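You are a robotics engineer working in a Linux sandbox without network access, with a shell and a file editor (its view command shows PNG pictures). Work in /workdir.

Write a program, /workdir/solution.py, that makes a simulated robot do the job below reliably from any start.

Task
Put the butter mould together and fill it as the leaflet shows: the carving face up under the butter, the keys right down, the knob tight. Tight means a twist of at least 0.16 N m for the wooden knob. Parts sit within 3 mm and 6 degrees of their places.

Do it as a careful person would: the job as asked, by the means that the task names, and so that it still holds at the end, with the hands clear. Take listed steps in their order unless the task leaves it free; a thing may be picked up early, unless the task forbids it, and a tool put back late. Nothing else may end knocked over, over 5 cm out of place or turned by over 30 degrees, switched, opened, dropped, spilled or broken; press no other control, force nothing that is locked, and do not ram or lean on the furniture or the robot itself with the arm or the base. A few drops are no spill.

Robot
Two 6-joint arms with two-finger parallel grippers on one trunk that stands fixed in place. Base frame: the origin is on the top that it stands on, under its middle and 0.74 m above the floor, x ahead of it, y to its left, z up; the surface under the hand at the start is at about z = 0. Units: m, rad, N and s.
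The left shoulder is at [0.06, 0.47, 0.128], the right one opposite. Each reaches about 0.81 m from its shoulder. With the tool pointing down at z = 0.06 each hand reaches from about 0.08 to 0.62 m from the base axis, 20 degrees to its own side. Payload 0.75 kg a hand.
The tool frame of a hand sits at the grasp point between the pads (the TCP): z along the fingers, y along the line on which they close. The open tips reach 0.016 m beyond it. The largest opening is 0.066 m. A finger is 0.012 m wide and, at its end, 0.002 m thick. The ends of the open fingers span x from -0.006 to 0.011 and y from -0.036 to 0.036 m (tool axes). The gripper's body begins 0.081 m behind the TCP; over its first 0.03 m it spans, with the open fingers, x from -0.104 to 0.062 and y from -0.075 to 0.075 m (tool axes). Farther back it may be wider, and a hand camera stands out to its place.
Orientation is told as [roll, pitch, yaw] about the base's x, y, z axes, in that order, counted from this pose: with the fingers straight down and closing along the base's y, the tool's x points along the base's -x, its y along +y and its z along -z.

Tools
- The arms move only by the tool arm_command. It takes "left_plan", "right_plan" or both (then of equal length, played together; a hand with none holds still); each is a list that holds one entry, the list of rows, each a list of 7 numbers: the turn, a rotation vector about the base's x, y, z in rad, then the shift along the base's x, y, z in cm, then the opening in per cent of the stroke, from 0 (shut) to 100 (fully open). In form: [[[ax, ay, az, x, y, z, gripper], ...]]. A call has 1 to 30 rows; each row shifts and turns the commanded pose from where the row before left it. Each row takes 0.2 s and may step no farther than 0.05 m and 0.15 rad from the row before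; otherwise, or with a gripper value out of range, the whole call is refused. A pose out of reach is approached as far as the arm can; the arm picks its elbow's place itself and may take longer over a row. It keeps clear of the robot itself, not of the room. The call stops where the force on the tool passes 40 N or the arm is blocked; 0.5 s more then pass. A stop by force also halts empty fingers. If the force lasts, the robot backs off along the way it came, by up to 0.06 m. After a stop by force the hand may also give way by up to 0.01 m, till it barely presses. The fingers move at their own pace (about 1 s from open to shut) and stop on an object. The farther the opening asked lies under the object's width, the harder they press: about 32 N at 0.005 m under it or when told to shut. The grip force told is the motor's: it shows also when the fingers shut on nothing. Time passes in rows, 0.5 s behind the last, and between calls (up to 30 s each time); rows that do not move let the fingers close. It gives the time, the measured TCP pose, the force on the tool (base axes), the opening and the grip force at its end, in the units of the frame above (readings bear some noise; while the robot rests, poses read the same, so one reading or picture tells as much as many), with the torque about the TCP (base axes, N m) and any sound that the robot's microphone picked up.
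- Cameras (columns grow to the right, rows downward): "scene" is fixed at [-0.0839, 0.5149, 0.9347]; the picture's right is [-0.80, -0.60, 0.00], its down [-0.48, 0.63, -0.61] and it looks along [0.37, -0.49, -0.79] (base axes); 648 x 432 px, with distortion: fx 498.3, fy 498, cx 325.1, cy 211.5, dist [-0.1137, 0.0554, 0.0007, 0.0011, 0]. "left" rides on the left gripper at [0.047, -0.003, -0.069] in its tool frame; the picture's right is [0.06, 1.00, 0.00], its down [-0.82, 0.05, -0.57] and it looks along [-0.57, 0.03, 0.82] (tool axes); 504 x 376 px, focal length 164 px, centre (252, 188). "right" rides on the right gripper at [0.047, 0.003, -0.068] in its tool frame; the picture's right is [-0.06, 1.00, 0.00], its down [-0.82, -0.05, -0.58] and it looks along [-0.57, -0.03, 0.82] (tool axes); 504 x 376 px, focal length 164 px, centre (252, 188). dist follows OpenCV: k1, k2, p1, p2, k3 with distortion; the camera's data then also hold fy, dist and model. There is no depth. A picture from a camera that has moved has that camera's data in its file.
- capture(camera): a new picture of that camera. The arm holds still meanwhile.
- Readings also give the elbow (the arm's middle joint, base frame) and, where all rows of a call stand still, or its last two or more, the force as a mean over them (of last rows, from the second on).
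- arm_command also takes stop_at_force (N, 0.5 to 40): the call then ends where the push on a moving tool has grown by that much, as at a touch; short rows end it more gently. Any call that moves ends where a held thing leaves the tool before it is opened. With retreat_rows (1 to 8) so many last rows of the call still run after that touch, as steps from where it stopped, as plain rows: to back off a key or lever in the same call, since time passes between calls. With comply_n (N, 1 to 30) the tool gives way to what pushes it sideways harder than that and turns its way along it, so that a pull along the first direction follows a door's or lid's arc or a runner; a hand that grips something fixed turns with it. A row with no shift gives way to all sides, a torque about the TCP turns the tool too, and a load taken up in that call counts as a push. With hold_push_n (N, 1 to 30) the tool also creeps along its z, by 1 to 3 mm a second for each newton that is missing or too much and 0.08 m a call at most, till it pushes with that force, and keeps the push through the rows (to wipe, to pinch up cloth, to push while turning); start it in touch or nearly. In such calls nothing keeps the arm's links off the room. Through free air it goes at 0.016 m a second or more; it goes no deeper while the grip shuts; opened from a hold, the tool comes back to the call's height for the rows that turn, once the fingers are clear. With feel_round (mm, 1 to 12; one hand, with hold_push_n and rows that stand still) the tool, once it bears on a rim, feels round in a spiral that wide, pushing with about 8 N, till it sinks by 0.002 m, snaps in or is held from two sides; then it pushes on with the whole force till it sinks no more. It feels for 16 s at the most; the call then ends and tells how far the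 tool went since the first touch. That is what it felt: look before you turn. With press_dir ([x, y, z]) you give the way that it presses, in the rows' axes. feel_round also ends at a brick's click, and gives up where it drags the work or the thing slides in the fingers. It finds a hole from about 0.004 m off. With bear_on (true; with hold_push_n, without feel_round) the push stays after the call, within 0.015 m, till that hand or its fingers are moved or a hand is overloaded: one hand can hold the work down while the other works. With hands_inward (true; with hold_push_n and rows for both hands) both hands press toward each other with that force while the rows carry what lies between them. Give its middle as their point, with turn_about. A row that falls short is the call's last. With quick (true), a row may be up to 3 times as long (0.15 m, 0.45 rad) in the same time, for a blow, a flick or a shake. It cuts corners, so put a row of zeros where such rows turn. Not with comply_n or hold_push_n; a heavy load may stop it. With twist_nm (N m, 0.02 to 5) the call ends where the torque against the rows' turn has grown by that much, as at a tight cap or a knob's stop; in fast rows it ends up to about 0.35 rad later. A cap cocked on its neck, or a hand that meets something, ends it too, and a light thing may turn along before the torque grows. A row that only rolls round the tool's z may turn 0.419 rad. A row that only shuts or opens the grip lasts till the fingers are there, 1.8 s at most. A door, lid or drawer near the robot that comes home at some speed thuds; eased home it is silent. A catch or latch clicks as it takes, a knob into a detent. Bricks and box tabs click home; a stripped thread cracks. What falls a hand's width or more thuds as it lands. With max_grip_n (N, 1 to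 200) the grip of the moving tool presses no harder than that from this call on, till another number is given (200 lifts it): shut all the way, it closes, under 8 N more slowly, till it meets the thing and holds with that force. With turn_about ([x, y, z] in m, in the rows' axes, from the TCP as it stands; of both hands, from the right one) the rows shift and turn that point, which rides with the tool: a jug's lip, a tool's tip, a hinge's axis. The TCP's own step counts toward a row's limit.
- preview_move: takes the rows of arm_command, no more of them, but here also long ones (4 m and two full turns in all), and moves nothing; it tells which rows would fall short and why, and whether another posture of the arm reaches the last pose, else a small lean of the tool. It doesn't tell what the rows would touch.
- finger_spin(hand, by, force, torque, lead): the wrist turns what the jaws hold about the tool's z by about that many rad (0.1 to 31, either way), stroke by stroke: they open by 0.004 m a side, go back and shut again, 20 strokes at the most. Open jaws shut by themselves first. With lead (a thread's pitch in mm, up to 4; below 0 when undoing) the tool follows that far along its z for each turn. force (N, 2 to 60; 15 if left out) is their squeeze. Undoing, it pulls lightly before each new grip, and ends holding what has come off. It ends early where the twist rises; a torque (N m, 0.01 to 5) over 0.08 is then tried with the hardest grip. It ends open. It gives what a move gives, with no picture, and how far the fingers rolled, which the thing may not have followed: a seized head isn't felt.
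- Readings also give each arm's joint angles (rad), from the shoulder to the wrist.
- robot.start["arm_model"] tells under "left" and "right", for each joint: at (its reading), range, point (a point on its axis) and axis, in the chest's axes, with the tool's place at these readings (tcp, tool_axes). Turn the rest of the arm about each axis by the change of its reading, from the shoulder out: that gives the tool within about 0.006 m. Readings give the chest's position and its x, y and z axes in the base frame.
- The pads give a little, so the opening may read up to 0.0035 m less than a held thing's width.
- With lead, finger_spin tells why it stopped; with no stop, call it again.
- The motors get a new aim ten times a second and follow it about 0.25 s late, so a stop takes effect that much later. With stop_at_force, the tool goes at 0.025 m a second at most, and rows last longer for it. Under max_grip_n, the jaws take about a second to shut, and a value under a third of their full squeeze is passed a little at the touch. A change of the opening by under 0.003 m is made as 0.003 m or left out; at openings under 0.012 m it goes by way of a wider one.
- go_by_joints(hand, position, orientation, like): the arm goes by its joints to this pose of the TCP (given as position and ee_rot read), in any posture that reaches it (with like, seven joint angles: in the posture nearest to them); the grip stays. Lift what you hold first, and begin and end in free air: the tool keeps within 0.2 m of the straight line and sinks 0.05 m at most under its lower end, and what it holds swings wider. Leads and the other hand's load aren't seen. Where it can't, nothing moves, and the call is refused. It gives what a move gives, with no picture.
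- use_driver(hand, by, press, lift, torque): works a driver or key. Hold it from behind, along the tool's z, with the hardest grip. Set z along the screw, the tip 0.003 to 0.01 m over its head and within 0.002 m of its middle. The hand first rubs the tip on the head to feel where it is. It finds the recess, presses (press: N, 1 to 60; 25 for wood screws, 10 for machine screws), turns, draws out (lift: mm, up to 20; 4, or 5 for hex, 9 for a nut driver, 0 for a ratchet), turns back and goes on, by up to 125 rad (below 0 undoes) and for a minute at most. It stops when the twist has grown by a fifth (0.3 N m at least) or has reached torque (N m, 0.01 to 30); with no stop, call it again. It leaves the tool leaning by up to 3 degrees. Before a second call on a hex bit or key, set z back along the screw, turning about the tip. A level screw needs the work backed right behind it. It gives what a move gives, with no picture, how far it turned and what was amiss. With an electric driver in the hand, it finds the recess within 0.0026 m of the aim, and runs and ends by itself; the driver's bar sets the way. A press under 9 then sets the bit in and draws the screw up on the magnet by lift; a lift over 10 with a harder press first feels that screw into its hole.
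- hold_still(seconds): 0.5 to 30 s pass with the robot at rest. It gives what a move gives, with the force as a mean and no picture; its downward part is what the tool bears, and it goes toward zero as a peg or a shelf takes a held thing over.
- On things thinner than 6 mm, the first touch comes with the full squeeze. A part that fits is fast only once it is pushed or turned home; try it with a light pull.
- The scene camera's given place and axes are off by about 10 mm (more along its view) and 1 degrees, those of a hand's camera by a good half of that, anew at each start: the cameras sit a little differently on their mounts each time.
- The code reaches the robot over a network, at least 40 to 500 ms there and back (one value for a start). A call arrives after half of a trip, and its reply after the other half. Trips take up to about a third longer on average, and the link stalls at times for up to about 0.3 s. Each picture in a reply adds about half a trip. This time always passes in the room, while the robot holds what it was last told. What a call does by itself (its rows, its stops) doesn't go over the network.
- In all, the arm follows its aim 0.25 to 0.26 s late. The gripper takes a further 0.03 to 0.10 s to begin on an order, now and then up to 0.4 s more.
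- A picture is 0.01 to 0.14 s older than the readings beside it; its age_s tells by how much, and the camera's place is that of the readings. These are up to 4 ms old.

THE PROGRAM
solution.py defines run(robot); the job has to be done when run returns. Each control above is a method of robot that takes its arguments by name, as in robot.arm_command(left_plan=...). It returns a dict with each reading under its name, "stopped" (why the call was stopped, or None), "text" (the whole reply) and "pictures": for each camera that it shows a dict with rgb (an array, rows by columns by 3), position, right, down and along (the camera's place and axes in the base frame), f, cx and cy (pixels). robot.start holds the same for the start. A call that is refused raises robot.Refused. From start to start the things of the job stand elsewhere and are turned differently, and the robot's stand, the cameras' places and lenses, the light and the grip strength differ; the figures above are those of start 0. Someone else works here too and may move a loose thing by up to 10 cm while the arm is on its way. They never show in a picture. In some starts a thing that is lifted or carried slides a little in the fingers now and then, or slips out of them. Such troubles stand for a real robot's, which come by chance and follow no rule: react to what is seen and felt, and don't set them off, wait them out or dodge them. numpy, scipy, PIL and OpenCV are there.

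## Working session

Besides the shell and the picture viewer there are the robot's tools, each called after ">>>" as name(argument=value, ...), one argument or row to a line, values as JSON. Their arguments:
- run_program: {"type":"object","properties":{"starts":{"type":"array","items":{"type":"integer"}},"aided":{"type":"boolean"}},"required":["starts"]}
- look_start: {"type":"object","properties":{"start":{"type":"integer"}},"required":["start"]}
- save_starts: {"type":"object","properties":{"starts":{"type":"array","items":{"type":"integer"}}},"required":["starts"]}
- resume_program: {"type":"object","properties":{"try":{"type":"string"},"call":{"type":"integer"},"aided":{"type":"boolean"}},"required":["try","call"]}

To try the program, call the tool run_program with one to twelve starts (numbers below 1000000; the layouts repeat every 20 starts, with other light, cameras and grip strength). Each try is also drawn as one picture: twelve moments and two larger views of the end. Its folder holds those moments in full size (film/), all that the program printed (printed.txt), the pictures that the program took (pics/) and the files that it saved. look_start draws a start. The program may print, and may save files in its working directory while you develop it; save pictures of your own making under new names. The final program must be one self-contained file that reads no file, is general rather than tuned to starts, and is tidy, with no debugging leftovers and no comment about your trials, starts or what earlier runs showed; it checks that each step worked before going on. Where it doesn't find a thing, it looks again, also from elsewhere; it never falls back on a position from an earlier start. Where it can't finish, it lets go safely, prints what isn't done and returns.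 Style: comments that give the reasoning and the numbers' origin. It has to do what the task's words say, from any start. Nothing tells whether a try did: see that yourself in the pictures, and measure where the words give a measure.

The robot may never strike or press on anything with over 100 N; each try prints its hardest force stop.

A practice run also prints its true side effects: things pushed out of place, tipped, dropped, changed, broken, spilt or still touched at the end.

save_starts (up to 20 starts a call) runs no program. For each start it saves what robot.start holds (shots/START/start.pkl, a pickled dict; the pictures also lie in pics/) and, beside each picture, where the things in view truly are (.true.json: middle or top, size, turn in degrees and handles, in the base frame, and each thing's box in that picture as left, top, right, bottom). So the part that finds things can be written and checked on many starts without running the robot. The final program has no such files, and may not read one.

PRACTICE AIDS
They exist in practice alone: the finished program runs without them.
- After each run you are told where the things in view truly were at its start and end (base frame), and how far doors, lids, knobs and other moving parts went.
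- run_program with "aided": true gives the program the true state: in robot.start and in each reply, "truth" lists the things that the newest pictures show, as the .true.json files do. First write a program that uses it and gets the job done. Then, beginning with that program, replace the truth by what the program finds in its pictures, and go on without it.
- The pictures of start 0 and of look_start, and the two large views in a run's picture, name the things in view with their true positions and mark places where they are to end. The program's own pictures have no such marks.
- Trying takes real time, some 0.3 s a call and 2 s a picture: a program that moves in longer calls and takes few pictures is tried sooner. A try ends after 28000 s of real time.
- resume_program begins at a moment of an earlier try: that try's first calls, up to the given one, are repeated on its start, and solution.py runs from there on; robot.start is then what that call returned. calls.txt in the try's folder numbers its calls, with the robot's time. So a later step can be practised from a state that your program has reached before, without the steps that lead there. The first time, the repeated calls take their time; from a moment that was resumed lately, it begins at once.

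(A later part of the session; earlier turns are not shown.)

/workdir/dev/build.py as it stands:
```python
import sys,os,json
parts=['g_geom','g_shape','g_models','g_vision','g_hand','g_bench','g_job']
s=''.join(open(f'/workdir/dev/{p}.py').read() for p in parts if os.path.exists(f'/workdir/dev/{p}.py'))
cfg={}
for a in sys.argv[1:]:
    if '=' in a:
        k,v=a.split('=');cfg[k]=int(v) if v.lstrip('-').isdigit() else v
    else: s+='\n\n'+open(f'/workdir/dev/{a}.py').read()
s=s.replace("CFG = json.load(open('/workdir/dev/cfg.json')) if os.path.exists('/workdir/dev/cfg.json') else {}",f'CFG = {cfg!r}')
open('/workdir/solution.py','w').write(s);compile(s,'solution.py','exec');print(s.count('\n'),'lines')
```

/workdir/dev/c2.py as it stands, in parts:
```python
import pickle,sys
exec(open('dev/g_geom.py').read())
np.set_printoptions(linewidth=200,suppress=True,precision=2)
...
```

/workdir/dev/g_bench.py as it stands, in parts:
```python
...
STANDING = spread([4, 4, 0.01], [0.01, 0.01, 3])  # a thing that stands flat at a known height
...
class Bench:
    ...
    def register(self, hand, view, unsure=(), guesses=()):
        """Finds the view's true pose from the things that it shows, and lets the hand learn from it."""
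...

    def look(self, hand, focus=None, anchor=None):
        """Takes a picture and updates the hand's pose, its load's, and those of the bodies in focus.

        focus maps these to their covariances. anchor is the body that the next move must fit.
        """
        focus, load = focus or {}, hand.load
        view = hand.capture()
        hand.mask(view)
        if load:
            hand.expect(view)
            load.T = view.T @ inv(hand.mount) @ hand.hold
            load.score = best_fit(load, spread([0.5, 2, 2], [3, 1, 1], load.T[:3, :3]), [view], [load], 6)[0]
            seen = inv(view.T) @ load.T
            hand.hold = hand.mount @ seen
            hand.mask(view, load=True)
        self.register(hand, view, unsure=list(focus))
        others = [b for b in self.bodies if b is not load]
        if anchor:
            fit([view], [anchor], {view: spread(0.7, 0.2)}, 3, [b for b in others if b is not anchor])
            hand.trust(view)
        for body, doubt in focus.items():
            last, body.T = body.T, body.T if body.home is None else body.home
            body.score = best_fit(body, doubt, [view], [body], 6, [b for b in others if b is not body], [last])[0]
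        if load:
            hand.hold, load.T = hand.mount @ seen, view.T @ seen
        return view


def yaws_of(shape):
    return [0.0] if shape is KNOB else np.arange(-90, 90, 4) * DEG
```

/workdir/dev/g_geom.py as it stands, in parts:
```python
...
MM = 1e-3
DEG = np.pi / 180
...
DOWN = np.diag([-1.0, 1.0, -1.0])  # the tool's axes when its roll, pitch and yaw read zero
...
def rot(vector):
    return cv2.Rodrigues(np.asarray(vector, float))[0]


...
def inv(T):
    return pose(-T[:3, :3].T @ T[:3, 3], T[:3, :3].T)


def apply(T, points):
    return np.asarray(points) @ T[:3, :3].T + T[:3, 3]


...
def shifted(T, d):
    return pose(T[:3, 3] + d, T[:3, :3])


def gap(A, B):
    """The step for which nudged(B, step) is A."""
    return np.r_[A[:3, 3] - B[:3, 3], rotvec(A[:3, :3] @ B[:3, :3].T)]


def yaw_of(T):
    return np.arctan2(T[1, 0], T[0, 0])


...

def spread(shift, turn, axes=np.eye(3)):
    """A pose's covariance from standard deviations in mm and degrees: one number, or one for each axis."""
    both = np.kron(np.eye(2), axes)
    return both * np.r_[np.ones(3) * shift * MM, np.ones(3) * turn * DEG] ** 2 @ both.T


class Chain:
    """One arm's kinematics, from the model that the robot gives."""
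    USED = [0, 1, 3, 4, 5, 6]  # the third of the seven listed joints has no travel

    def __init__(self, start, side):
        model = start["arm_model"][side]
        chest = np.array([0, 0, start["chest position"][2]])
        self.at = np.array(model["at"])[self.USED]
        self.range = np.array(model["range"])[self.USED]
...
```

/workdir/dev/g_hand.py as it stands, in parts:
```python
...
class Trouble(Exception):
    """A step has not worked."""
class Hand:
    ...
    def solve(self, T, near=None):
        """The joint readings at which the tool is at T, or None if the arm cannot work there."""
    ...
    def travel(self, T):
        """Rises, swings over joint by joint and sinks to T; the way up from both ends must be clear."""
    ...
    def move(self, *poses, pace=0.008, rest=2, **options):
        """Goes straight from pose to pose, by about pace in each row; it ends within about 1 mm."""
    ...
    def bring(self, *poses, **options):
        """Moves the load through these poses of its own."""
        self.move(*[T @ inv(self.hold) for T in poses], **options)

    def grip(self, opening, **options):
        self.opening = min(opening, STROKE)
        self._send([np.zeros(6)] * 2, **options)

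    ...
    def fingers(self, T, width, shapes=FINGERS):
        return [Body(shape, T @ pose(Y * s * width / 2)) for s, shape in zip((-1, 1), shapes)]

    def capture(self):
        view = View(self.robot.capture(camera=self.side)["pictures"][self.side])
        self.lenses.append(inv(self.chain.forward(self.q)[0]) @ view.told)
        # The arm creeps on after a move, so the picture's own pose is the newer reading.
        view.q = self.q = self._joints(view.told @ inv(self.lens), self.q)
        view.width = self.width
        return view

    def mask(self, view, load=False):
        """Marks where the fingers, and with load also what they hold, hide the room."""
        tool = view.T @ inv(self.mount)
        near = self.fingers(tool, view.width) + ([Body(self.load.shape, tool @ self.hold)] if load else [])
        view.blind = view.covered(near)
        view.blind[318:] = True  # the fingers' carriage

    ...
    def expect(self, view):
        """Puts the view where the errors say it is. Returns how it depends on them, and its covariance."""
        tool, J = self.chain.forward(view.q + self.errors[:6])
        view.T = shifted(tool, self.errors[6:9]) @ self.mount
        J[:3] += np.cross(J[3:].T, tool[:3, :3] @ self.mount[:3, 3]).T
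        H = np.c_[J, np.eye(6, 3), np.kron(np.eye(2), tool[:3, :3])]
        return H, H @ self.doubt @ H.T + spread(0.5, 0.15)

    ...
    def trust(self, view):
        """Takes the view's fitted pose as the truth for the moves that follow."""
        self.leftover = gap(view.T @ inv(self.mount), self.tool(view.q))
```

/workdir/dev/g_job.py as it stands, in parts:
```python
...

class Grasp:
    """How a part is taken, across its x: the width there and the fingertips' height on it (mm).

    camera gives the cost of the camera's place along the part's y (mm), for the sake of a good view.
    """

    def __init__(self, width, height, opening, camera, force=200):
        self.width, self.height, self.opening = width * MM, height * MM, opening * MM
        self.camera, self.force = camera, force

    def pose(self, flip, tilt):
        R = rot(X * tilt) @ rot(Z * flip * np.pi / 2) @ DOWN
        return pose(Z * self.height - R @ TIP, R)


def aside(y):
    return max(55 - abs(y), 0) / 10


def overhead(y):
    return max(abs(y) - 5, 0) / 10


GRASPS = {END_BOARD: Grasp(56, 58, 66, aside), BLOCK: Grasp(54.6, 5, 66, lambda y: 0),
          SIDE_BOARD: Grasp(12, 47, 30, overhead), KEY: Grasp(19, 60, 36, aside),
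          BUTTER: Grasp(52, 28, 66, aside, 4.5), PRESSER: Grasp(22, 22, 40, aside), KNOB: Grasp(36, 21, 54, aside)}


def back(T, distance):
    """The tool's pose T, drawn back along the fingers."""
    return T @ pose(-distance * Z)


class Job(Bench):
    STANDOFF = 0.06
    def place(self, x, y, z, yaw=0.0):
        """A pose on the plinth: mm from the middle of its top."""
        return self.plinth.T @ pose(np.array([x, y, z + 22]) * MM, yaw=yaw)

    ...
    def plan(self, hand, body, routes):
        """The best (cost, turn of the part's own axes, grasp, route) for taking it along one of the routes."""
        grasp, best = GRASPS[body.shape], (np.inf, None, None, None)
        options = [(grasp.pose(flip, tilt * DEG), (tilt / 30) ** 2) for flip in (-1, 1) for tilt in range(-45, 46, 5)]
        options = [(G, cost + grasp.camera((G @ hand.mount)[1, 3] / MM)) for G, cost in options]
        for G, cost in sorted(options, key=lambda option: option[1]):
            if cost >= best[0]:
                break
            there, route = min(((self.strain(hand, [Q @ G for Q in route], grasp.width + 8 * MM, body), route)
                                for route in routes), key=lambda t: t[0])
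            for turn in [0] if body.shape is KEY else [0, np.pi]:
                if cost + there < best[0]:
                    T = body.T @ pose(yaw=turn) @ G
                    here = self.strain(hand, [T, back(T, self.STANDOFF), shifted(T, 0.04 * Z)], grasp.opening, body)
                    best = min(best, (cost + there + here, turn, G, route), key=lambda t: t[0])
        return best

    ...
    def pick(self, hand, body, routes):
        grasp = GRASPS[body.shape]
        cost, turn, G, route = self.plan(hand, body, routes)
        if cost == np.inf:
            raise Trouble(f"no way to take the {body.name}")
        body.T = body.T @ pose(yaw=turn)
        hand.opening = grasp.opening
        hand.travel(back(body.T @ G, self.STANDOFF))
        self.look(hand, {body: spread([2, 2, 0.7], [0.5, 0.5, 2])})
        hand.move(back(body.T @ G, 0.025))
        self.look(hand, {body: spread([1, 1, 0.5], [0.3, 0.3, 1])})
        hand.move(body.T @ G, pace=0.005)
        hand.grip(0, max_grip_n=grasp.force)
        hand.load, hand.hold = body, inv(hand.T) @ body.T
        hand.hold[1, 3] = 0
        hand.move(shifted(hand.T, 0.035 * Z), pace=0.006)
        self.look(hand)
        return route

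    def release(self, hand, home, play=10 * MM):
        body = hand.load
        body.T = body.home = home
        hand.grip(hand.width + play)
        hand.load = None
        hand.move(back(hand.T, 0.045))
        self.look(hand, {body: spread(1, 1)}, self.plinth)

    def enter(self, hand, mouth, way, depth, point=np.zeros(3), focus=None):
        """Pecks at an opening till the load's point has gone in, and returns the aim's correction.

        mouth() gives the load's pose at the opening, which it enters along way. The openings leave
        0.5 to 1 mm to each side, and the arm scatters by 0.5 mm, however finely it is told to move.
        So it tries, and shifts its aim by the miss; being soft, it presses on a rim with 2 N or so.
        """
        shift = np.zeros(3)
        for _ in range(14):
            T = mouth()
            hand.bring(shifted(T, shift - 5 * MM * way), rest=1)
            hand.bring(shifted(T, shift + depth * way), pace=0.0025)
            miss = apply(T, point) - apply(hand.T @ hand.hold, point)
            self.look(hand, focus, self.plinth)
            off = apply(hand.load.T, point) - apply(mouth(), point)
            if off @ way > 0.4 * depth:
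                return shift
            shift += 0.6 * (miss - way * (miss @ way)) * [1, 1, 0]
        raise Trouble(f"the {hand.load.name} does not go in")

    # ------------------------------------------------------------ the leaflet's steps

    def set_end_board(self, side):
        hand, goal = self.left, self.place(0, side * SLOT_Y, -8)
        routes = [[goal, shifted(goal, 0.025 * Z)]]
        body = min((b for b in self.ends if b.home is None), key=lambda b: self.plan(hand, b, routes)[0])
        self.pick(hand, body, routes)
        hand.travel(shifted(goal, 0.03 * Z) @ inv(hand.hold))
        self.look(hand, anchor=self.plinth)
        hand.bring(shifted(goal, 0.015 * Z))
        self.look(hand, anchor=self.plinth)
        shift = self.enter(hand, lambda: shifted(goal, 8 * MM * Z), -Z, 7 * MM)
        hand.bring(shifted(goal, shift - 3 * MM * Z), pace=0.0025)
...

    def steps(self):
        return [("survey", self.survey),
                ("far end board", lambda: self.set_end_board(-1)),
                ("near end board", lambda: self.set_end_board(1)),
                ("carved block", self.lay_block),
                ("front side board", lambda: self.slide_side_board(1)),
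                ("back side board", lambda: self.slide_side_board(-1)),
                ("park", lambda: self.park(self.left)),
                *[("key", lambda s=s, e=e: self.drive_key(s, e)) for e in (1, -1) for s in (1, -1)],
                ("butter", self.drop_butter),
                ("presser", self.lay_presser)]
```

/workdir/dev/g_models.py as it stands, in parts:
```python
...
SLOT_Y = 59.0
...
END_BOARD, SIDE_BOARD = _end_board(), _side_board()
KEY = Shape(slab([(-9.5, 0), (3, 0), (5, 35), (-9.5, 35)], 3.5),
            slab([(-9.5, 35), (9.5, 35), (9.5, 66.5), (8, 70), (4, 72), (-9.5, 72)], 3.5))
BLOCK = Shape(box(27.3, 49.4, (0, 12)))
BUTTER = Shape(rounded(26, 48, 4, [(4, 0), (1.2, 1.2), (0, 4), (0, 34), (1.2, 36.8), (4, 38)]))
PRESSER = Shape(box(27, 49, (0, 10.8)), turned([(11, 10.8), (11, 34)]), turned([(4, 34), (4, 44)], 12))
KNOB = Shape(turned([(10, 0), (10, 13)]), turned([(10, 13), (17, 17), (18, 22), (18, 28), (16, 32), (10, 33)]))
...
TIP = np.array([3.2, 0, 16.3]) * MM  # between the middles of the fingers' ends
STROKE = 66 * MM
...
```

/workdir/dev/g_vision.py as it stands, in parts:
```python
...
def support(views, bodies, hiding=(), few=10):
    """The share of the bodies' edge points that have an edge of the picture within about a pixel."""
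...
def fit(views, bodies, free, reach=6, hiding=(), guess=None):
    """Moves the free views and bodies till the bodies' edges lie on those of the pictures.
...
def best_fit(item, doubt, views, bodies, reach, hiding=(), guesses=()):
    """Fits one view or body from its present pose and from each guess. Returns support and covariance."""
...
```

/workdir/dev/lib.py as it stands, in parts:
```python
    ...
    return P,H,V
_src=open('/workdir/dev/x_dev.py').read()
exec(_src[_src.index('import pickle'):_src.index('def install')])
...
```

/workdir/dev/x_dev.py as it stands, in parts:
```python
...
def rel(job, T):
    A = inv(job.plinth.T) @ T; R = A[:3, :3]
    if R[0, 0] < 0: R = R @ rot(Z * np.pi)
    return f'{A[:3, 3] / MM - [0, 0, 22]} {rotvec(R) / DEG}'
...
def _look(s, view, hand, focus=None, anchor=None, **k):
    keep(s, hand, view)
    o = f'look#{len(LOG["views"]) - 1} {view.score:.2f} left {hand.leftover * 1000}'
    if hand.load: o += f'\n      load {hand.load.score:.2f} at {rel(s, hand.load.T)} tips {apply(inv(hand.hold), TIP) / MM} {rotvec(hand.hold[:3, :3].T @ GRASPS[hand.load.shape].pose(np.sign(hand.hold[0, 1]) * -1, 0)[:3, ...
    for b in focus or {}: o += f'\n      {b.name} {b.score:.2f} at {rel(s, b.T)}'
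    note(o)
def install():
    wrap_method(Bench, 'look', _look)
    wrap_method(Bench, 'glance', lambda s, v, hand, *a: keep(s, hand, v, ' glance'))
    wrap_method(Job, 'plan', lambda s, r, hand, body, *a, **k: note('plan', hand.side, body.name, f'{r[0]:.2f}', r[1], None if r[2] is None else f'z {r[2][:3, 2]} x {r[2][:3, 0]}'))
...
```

View /workdir/pics/a.png

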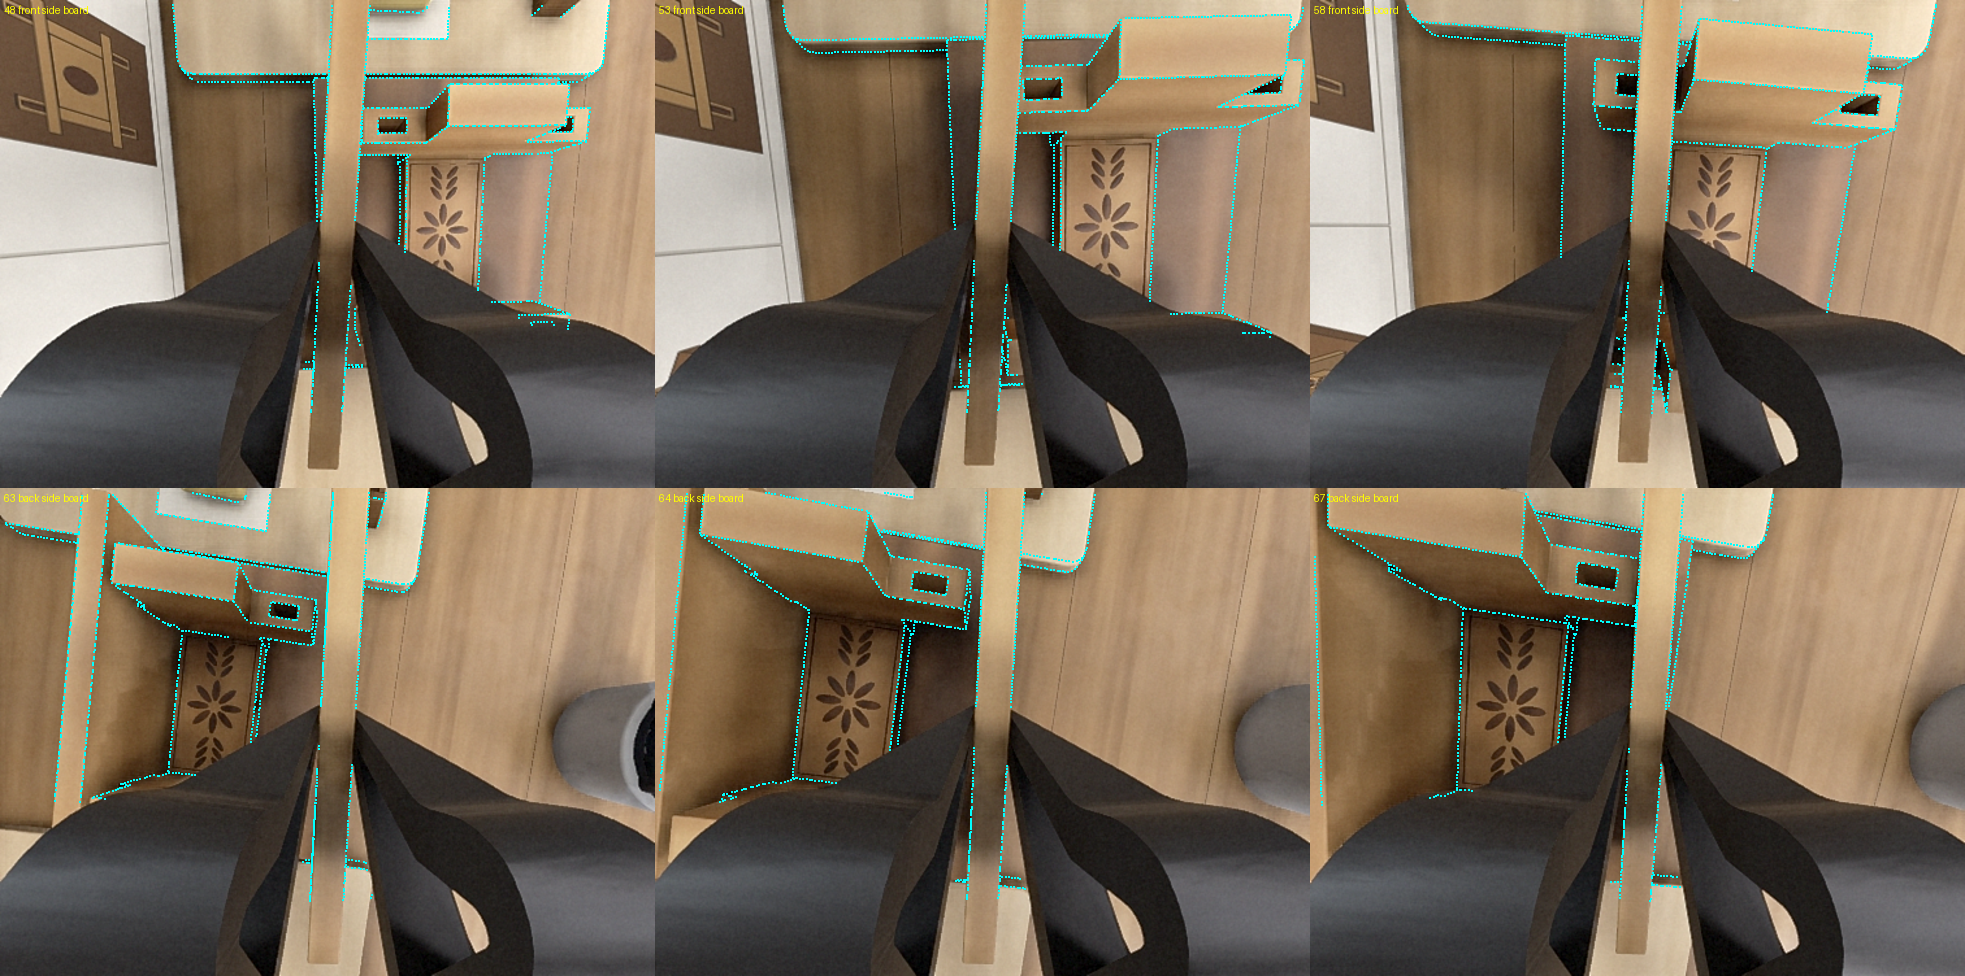

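```bash
cd /workdir && python3 - <<'EOF'
s=open('dev/g_geom.py').read()
a=s.index('def spread(');b=s.index('class Chain')
s=s[:a]+'''def spread(shift, turn, axes=np.eye(3), pivot=np.zeros(3)):
    """A pose's covariance from standard deviations in mm and degrees: one number, or one for each axis.

    The turns are about a point that lies at pivot from the pose's origin.
    """
    modes = np.kron(np.eye(2), axes)
    modes[:3, 3:] = np.cross(pivot, axes.T).T
    return modes * np.r_[np.ones(3) * shift * MM, np.ones(3) * turn * DEG] ** 2 @ modes.T


'''+s[b:]
open('dev/g_geom.py','w').write(s)

s=open('dev/g_bench.py').read()
a=s.index('    def look(');b=s.index('def yaws_of')
s=s[:a]+'''    def check_hold(self, hand, view):
        """Finds how the load lies in the fingers. It can pivot between them, and slide along them."""
        load = hand.load
        hand.expect(view)
        tool = view.T @ inv(hand.mount)
        load.T = held = tool @ hand.hold
        axes, tips = held[:3, :3], apply(tool, TIP) - held[:3, 3]
        others = [b for b in self.bodies if b.home is not None]
        usual, before = load.score, support([view], [load], others)
        load.score = best_fit(load, spread([0.4, 0.7, 0.7], [2, 0.7, 0.7], axes, tips), [view], [load], 6, others)[0]
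        if load.score < usual - 0.12:
            load.T = held
            slides = [shifted(held, axes @ [0, y, z] * MM) for y in (-5, 0, 5) for z in (4, 0, -4, -8, -12, -16)]
            load.score = best_fit(load, spread([0.5, 6, 8], [6, 1, 1], axes, tips), [view], [load], 8, others, slides)[0]
        # What the picture does not show would wander if every fit were taken.
        if load.score > before + 0.015:
            hand.hold = inv(tool) @ load.T

    def look(self, hand, focus=None, anchor=None):
        """Takes a picture and updates the hand's pose, its load's, and those of the bodies in focus.

        focus maps these to their covariances. anchor is the body that the next move must fit.
        """
        focus, load = focus or {}, hand.load
        view = hand.capture()
        hand.mask(view)
        if load:
            self.check_hold(hand, view)
            seen = inv(hand.mount) @ hand.hold
            hand.mask(view, load=True)
        self.register(hand, view, unsure=list(focus))
        others = [b for b in self.bodies if b is not load]
        guess = {b: b.T for b in focus}
        for body in focus:
            body.T = body.T if body.home is None else body.home
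        if anchor:
            fit([view], [anchor, *focus], {view: spread(0.7, 0.2), **focus}, 4,
                [b for b in others if b is not anchor and b not in focus], guess)
            hand.trust(view)
        elif focus:
            fit([view], list(focus), focus, 6, [b for b in others if b not in focus])
        for body in focus:
            body.score = support([view], [body], [b for b in others if b is not body])
        if load:
            hand.hold, load.T = hand.mount @ seen, view.T @ seen
        return view


'''+s[b:]
open('dev/g_bench.py','w').write(s)

s=open('dev/g_job.py').read()
a=s.index('class Grasp');b=s.index('def back(')
s=s[:a]+'''class Grasp:
    """How a part is taken, across its x: the width there and the fingertips' height on it (mm).

    view gives a cost for the camera's pose in the part's frame; along lists places along the part's y.
    """

    def __init__(self, width, height, opening, view, along=(0,), force=200):
        self.width, self.height, self.opening = width * MM, height * MM, opening * MM
        self.view, self.along, self.force = view, along, force

    def pose(self, flip, tilt, along=0):
        R = rot(X * tilt) @ rot(Z * flip * np.pi / 2) @ DOWN
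        return pose(Y * along * MM + Z * self.height - R @ TIP, R)


def from_aside(camera):
    """From 55 mm to one side, the camera sees past a part to its foot."""
    return max(55 - abs(camera[1, 3]) / MM, 0) / 10


def with_an_end(camera):
    """Only an end shows where a side board is along its length; the picture spans 49 degrees up and down."""
    ends = apply(inv(camera), np.array([[0, -90, 62], [0, 90, 62]]) * MM)
    return max(np.arctan2(-ends[:, 1], ends[:, 2]).max() / DEG - 43, 0)


GRASPS = {END_BOARD: Grasp(56, 56, 66, from_aside), BLOCK: Grasp(54.6, 4, 66, lambda camera: 0),
          SIDE_BOARD: Grasp(12, 45, 30, with_an_end, along=(-30, -20, -10, 10, 20, 30)),
          KEY: Grasp(19, 59, 36, from_aside), BUTTER: Grasp(52, 26, 66, from_aside, force=4.5),
          PRESSER: Grasp(22, 20, 40, from_aside), KNOB: Grasp(36, 21, 54, from_aside)}
SEATED = spread([0.5, 0.5, 0.2], [1, 0.7, 1])  # about its place, for a part of the mould


'''+s[b:]
s=s.replace('''        options = [(grasp.pose(flip, tilt * DEG), (tilt / 30) ** 2) for flip in (-1, 1) for tilt in range(-45, 46, 5)]
        options = [(G, cost + grasp.camera((G @ hand.mount)[1, 3] / MM)) for G, cost in options]
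''','''        options = [(grasp.pose(flip, tilt * DEG, along), (tilt / 30) ** 2 + abs(along) / 30)
                   for flip in (-1, 1) for tilt in range(-45, 46, 5) for along in grasp.along]
        options = [(G, cost + grasp.view(G @ hand.mount)) for G, cost in options]
''')
a=s.index('    def release(');b=s.index('    def steps(')
s=s[:a]+'''    def release(self, hand, home, play=10 * MM):
        body = hand.load
        body.T = body.home = home
        hand.grip(hand.width + play)
        hand.load = None
        hand.move(back(hand.T, 0.045))
        self.inspect(hand)

    def watch(self, hand):
        """A look at the mould and what has been put into it."""
        return self.look(hand, {b: SEATED for b in self.bodies if b.home is not None}, self.plinth)

    def inspect(self, hand):
        """Looks at the mould from above, with its length across the picture."""
        for lean in range(0, 50, 5):
            R = rot(X * -hand.sign * lean * DEG) @ DOWN
            T = pose(self.place(-5, 0, 80)[:3, 3] - 0.06 * R[:, 2], R)
            q = hand.solve(T)
            if q is not None and q[2] > 0.7:
                break
        hand.opening = STROKE
        hand.travel(T)
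        self.watch(hand)

    def enter(self, hand, mouth, way, point=np.zeros(3), shift=np.zeros(3)):
        """Pecks at an opening till the load's point has gone in, and returns the aim's correction.

        mouth() gives the load's pose at the opening, which it enters along way. The openings leave
        0.5 to 1 mm to each side, and the arm scatters by 0.5 mm, however finely it is told to move.
        So it tries, and shifts its aim by the miss; being soft, it presses on a rim with 5 N or so.
        """
        for depth in np.linspace(4.5, 7, 16) * MM:
            T = mouth()
            hand.bring(shifted(T, shift + depth * way), pace=0.0025)
            miss = apply(T, point) - apply(hand.T @ hand.hold, point)
            self.watch(hand)
            if (apply(hand.load.T, point) - apply(mouth(), point)) @ way > 1.8 * MM:
                return shift
            shift = shift + 0.5 * (miss - way * (miss @ way))
            hand.bring(shifted(mouth(), shift - 6 * MM * way), rest=1)
        raise Trouble(f"the {hand.load.name} does not go in")

    def hover(self, hand, where):
        """Comes down to the load's pose where(), checking on the way."""
        hand.travel(shifted(where(), 0.022 * Z) @ inv(hand.hold))
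        self.watch(hand)
        hand.bring(where(), pace=0.005)
        self.watch(hand)

    # ------------------------------------------------------------ the leaflet's steps

    def set_end_board(self, side):
        hand, goal = self.left, self.place(0, side * SLOT_Y, -8)
        routes = [[goal, shifted(goal, 0.025 * Z)]]
        body = min((b for b in self.ends if b.home is None), key=lambda b: self.plan(hand, b, routes)[0])
        self.pick(hand, body, routes)
        self.hover(hand, lambda: shifted(goal, 0.015 * Z))
        shift = self.enter(hand, lambda: shifted(goal, 8 * MM * Z), -Z)
        hand.bring(shifted(goal, shift - MM * Z), pace=0.0025)
        self.watch(hand)
        self.release(hand, goal)

    def lay_block(self):
        """Tilted, the block passes between the end boards with 2 mm to spare at each end."""
        hand, goal = self.left, self.place(0, 0, 0)

        def tilted(angle, height):
            low = 49.4 * abs(np.sin(angle * DEG))
            return goal @ pose(Z * (height + low + 6) * MM, rot(X * angle * DEG)) @ pose(-6 * MM * Z)

        routes = [[tilted(a, 68), tilted(a, 30), tilted(a, 4), tilted(a / 2, 3), goal] for a in (-22, 22)]
        route = self.pick(hand, self.block, routes)
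        self.hover(hand, lambda: route[0])
        for T in (*route[1:4], shifted(goal, -MM * Z)):
            hand.bring(T, pace=0.005)
            self.watch(hand)
        self.release(hand, goal)

    def slide_side_board(self, side):
        """Led in askew, the board takes one tenon first; that end board then yields as it seeks the other."""
        hand, goal = self.left, self.place(side * 34, 0, 0)
        way = -side * goal[:3, 0]
        routes = [[goal, self.place(side * 82, 0, 0), self.place(side * 82, 0, 30)]]
        body = min((b for b in self.sides if b.home is None), key=lambda b: self.plan(hand, b, routes)[0])
        self.pick(hand, body, routes)
        second, first = sorted(self.ends, key=lambda b: b.T[1, 3])

        def tenon(end):
            """Where the tenon ends: x and y on the plinth, in mm."""
            tips = apply(inv(self.plinth.T) @ end.T, np.array([[-64, 0, 40], [64, 0, 40]]) * MM)
            return max(tips, key=lambda p: side * p[0])[:2] / MM

        def facing(end, askew, out=0, height=0.2):
            """The board's pose with its mortise at this tenon's end, the other mortise askew mm farther out."""
            x, y = tenon(end)
            mortise = np.sign(y) * SLOT_Y
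            yaw = side * askew / (2 * mortise)
            return self.place(x + side * out, y, height, yaw) @ pose(np.array([side * 6, -mortise, 0]) * MM)

        self.hover(hand, lambda: facing(first, 8, 7, 8))
        # Pressed onto the plinth, the board turns level in the fingers, and its height is known.
        hand.bring(facing(first, 8, 7, -4), pace=0.004)
        view = self.watch(hand)
        hand.mask(view)
        body.T = pose(body.T[:3, 3] * [1, 1, 0] + goal[2, 3] * Z, yaw=yaw_of(body.T))
        fit([view], [body], {body: STANDING}, 3)
        hand.hold = inv(hand.T) @ body.T
        hand.bring(facing(first, 8, 9, 3), facing(first, 8, 7), pace=0.003)
        shift = np.zeros(3)
        for end, askew in ((first, 8), (second, -7)):
            point = np.array([0, np.sign(tenon(end)[1]) * SLOT_Y, 0]) * MM
            shift = self.enter(hand, lambda: facing(end, askew), way, point, shift)
        for x in (52, 43, 35, 33, 33, 33):
            T = self.place(side * x, (tenon(first)[1] + tenon(second)[1]) / 4, 0.2)
            hand.bring(shifted(T, shift), pace=0.003)
            shift = shift + 0.5 * (T - hand.T @ hand.hold)[:3, 3]
            self.watch(hand)
            if (goal - body.T)[:3, 3] @ way < 0.7 * MM:
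                break
        self.release(hand, goal)

    def drive_key(self, side, end):
        hand = self.right
        turn = 0 if side > 0 else np.pi
        goal = self.place(side * 49.5, end * SLOT_Y, 7, turn)
        board = max(self.ends, key=lambda b: end * b.T[1, 3])
        routes = [[goal, goal @ pose([5 * MM, 0, 0.045])]]
        body = min((b for b in self.keys if b.home is None), key=lambda b: self.plan(hand, b, routes)[0])
        self.pick(hand, body, routes)

        def mouth():
            slots = apply(inv(self.plinth.T) @ board.T, np.array([[-50.5, 0, 50], [50.5, 0, 50]]) * MM)
            return self.place(*max(slots, key=lambda p: side * p[0]) / MM - [0, 0, 22], turn)

        self.hover(hand, lambda: mouth() @ pose([4 * MM, 0, 0.009]))
        shift = self.enter(hand, mouth, -Z)
        for depth in (18, 30, 38):
            hand.bring(shifted(mouth(), shift - depth * MM * Z), pace=0.004)
            self.watch(hand)
        self.release(hand, goal)

    def drop_butter(self):
        hand, goal = self.right, self.place(0, 0, 12)
        low = self.place(0, 0, 41)
        self.pick(hand, self.butter, [[low, self.place(0, 0, 75)]])
        self.hover(hand, lambda: self.place(0, 0, 69))
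        shift = self.enter(hand, lambda: self.place(0, 0, 62), -Z)
        hand.bring(shifted(low, shift), pace=0.004)
        self.watch(hand)
        self.release(hand, goal, 6 * MM)

    def lay_presser(self):
        hand, goal = self.right, self.place(0, 0, 50)
        self.pick(hand, self.presser, [[goal, self.place(0, 0, 75)]])
        self.hover(hand, lambda: self.place(0, 0, 69))
        shift = self.enter(hand, lambda: self.place(0, 0, 62), -Z)
        hand.bring(shifted(goal, shift - MM * Z), pace=0.004)
        self.watch(hand)
        self.release(hand, goal)

'''+s[b:]
s=s.replace("        hand.hold[1, 3] = 0\n","        hand.hold[1, 3] = 0\n        body.score = 0.75\n")
open('dev/g_job.py','w').write(s)

s=open('dev/x_dev.py').read()
s=s.replace("""    for b in focus or {}: o += f'\\n      {b.name} {b.score:.2f} at {rel(s, b.T)}'""",
"""    for b in focus or {}:
        if b.home is None: o += f'\\n      {b.name} {b.score:.2f} at {rel(s, b.T)}'
        elif b.shape is END_BOARD or not hand.load: o += f'\\n      {b.name[0]} {b.score:.2f} at {gap(b.T, b.home) / np.repeat([MM, DEG], 3)}'""")
open('dev/x_dev.py','w').write(s)
EOF
python3 dev/build.py x_dev
```

```text
1297 lines
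```

>>> run_program(
  starts=[1,15],
  aided=true,
)

```text
start 1: the program ran to its end; ended at 818 s after 349 calls; force stops 0; side effects: none; picture: runs/022_start1/film.png
truly, at the start (base frame, m): mould plinth middle [0.335, 0.015, 0.011], turned -90.0 degrees; end board middle [0.302, 0.25, 0.045], turned -90.0 degrees; side board middle [0.262, 0.38, 0.041], turned -90.0 degrees; end board middle [0.302, 0.18, 0.045], turned -90.0 degrees; side board middle [0.347, 0.38, 0.041], turned -90.0 degrees; walnut key middle [0.25, -0.155, 0.046], turned -90.0 degrees; walnut key middle [0.25, -0.215, 0.046], turned -90.0 degrees; walnut key middle [0.25, -0.275, 0.046], turned -90.0 degrees; walnut key middle [0.25, -0.335, 0.046], turned -90.0 degrees; carved block middle [0.453, 0.277, 0.016], turned 24.0 degrees; butter block middle [0.365, -0.195, 0.029], turned -90.0 degrees; presser plate middle [0.334, -0.331, 0.032], turned -70.0 degrees; wooden knob middle [0.472, -0.26, 0.027], turned -90.0 degrees; butter board middle [0.362, -0.28, 0.016], turned -90.0 degrees; mould board middle [0.362, 0.31, 0.011], turned -90.0 degrees; butter mould leaflet middle [0.636, 0.022, 0.133], turned -90.0 degrees
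truly, at the end (base frame, m): mould plinth middle [0.335, 0.015, 0.011], turned -90.0 degrees; end board middle [0.335, -0.044, 0.049], turned -90.0 degrees; side board middle [0.369, 0.015, 0.053], turned -90.0 degrees; end board middle [0.335, 0.074, 0.049], turned -90.0 degrees; side board middle [0.301, 0.015, 0.053], turned -90.0 degrees; walnut key middle [0.385, 0.074, 0.066], turned -90.0 degrees; walnut key middle [0.284, 0.074, 0.066], turned 90.0 degrees; walnut key middle [0.385, -0.044, 0.066], turned -90.0 degrees; walnut key middle [0.285, -0.044, 0.066], turned 90.0 degrees; carved block middle [0.335, 0.015, 0.028], turned -90.0 degrees; butter block middle [0.333, 0.014, 0.053], turned -90.0 degrees; presser plate middle [0.334, 0.016, 0.094], turned -90.0 degrees; wooden knob middle [0.472, -0.26, 0.027], turned -90.0 degrees; mould board middle [0.362, 0.31, 0.011], turned -90.0 degrees; butter mould leaflet middle [0.636, 0.022, 0.133], turned -90.0 degrees; butter board middle [0.362, -0.28, 0.016], turned -90.0 degrees
0 survey from call 0 to 44 t 123 cpu 59
1 far end board from call 44 to 64 t 198 cpu 2
2 near end board from call 64 to 84 t 243 cpu 2
3 carved block from call 84 to 109 t 302 cpu 4
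4 front side board from call 109 to 151 t 385 cpu 5
5 back side board from call 151 to 197 t 476 cpu 5
6 park from call 197 to 198 t 482 cpu 0
7 key from call 198 to 222 t 534 cpu 3
8 key from call 222 to 250 t 598 cpu 3
9 key from call 250 to 280 t 659 cpu 3
10 key from call 280 to 308 t 722 cpu 3
11 butter from call 308 to 328 t 769 cpu 2
12 presser from call 328 to 349 t 817 cpu 2

start 15: the program ran to its end; ended at 395 s after 180 calls; force stops 0; side effects: none; picture: runs/022_start15/film.png
truly, at the start (base frame, m): mould plinth middle [0.335, 0.065, 0.011], turned -90.0 degrees; end board middle [0.302, 0.3, 0.045], turned -90.0 degrees; side board middle [0.262, 0.43, 0.041], turned -90.0 degrees; end board middle [0.302, 0.23, 0.045], turned -90.0 degrees; side board middle [0.347, 0.43, 0.041], turned -90.0 degrees; walnut key middle [0.251, -0.105, 0.046], turned -90.0 degrees; walnut key middle [0.25, -0.165, 0.046], turned -90.0 degrees; walnut key middle [0.25, -0.225, 0.046], turned -90.0 degrees; walnut key middle [0.25, -0.285, 0.046], turned -90.0 degrees; carved block middle [0.499, 0.428, 0.016], turned -57.0 degrees; butter block middle [0.393, -0.087, 0.029], turned 180.0 degrees; presser plate middle [0.328, -0.394, 0.032], turned -164.0 degrees; wooden knob middle [0.442, -0.22, 0.027], turned -108.0 degrees; butter board middle [0.362, -0.23, 0.016], turned -90.0 degrees; mould board middle [0.362, 0.36, 0.011], turned -90.0 degrees; butter mould leaflet middle [0.638, 0.076, 0.133], turned -90.0 degrees
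truly, at the end (base frame, m): mould plinth middle [0.335, 0.065, 0.011], turned -90.0 degrees; end board middle [0.335, 0.006, 0.049], turned -90.0 degrees; side board middle [0.37, 0.065, 0.053], turned -90.0 degrees; end board middle [0.336, 0.124, 0.049], turned -90.0 degrees; side board middle [0.301, 0.064, 0.053], turned -90.0 degrees; walnut key middle [0.251, -0.105, 0.046], turned -90.0 degrees; walnut key middle [0.25, -0.165, 0.046], turned -90.0 degrees; walnut key middle [0.25, -0.225, 0.046], turned -90.0 degrees; walnut key middle [0.25, -0.285, 0.046], turned -90.0 degrees; carved block middle [0.334, 0.065, 0.028], turned -90.0 degrees; butter block middle [0.393, -0.087, 0.029], turned 180.0 degrees; presser plate middle [0.328, -0.394, 0.032], turned -164.0 degrees; wooden knob middle [0.442, -0.22, 0.027], turned -108.0 degrees; mould board middle [0.362, 0.36, 0.011], turned -90.0 degrees; butter board middle [0.362, -0.23, 0.016], turned -90.0 degrees; butter mould leaflet middle [0.638, 0.076, 0.133], turned -90.0 degrees
0 survey from call 0 to 44 t 111 cpu 58
1 far end board from call 44 to 64 t 181 cpu 2
2 near end board from call 64 to 87 t 224 cpu 2
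3 carved block from call 87 to 111 t 274 cpu 4
4 front side board from call 111 to 143 t 332 cpu 5
~~~~~~~~^^^^^^^^^^^^
  File "solution.py", line 1049, in release
    hand.move(back(hand.T, 0.045))
    ~~~~~~~~~^^^^^^^^^^^^^^^^^^^^^
  File "solution.py", line 1254, in g
    r = f(s, *a, **k); after(s, r, *a, **k); return r
  File "solution.py", line 678, in move
    path.append(self._reach(nudged(here, step * (i + 1) / count), path[-1]))
                ~~~~~~~~~~~^^^^^^^^^^^^^^^^^^^^^^^^^^^^^^^^^^^^^^^^^^^^^^^^
  File "solution.py", line 649, in _reach
    raise Trouble(f"the {self.side} arm cannot reach {T[:3, 3].round(2)}")
<run_path>.Trouble: the left arm cannot reach [0.29 0.06 0.1 ]
```

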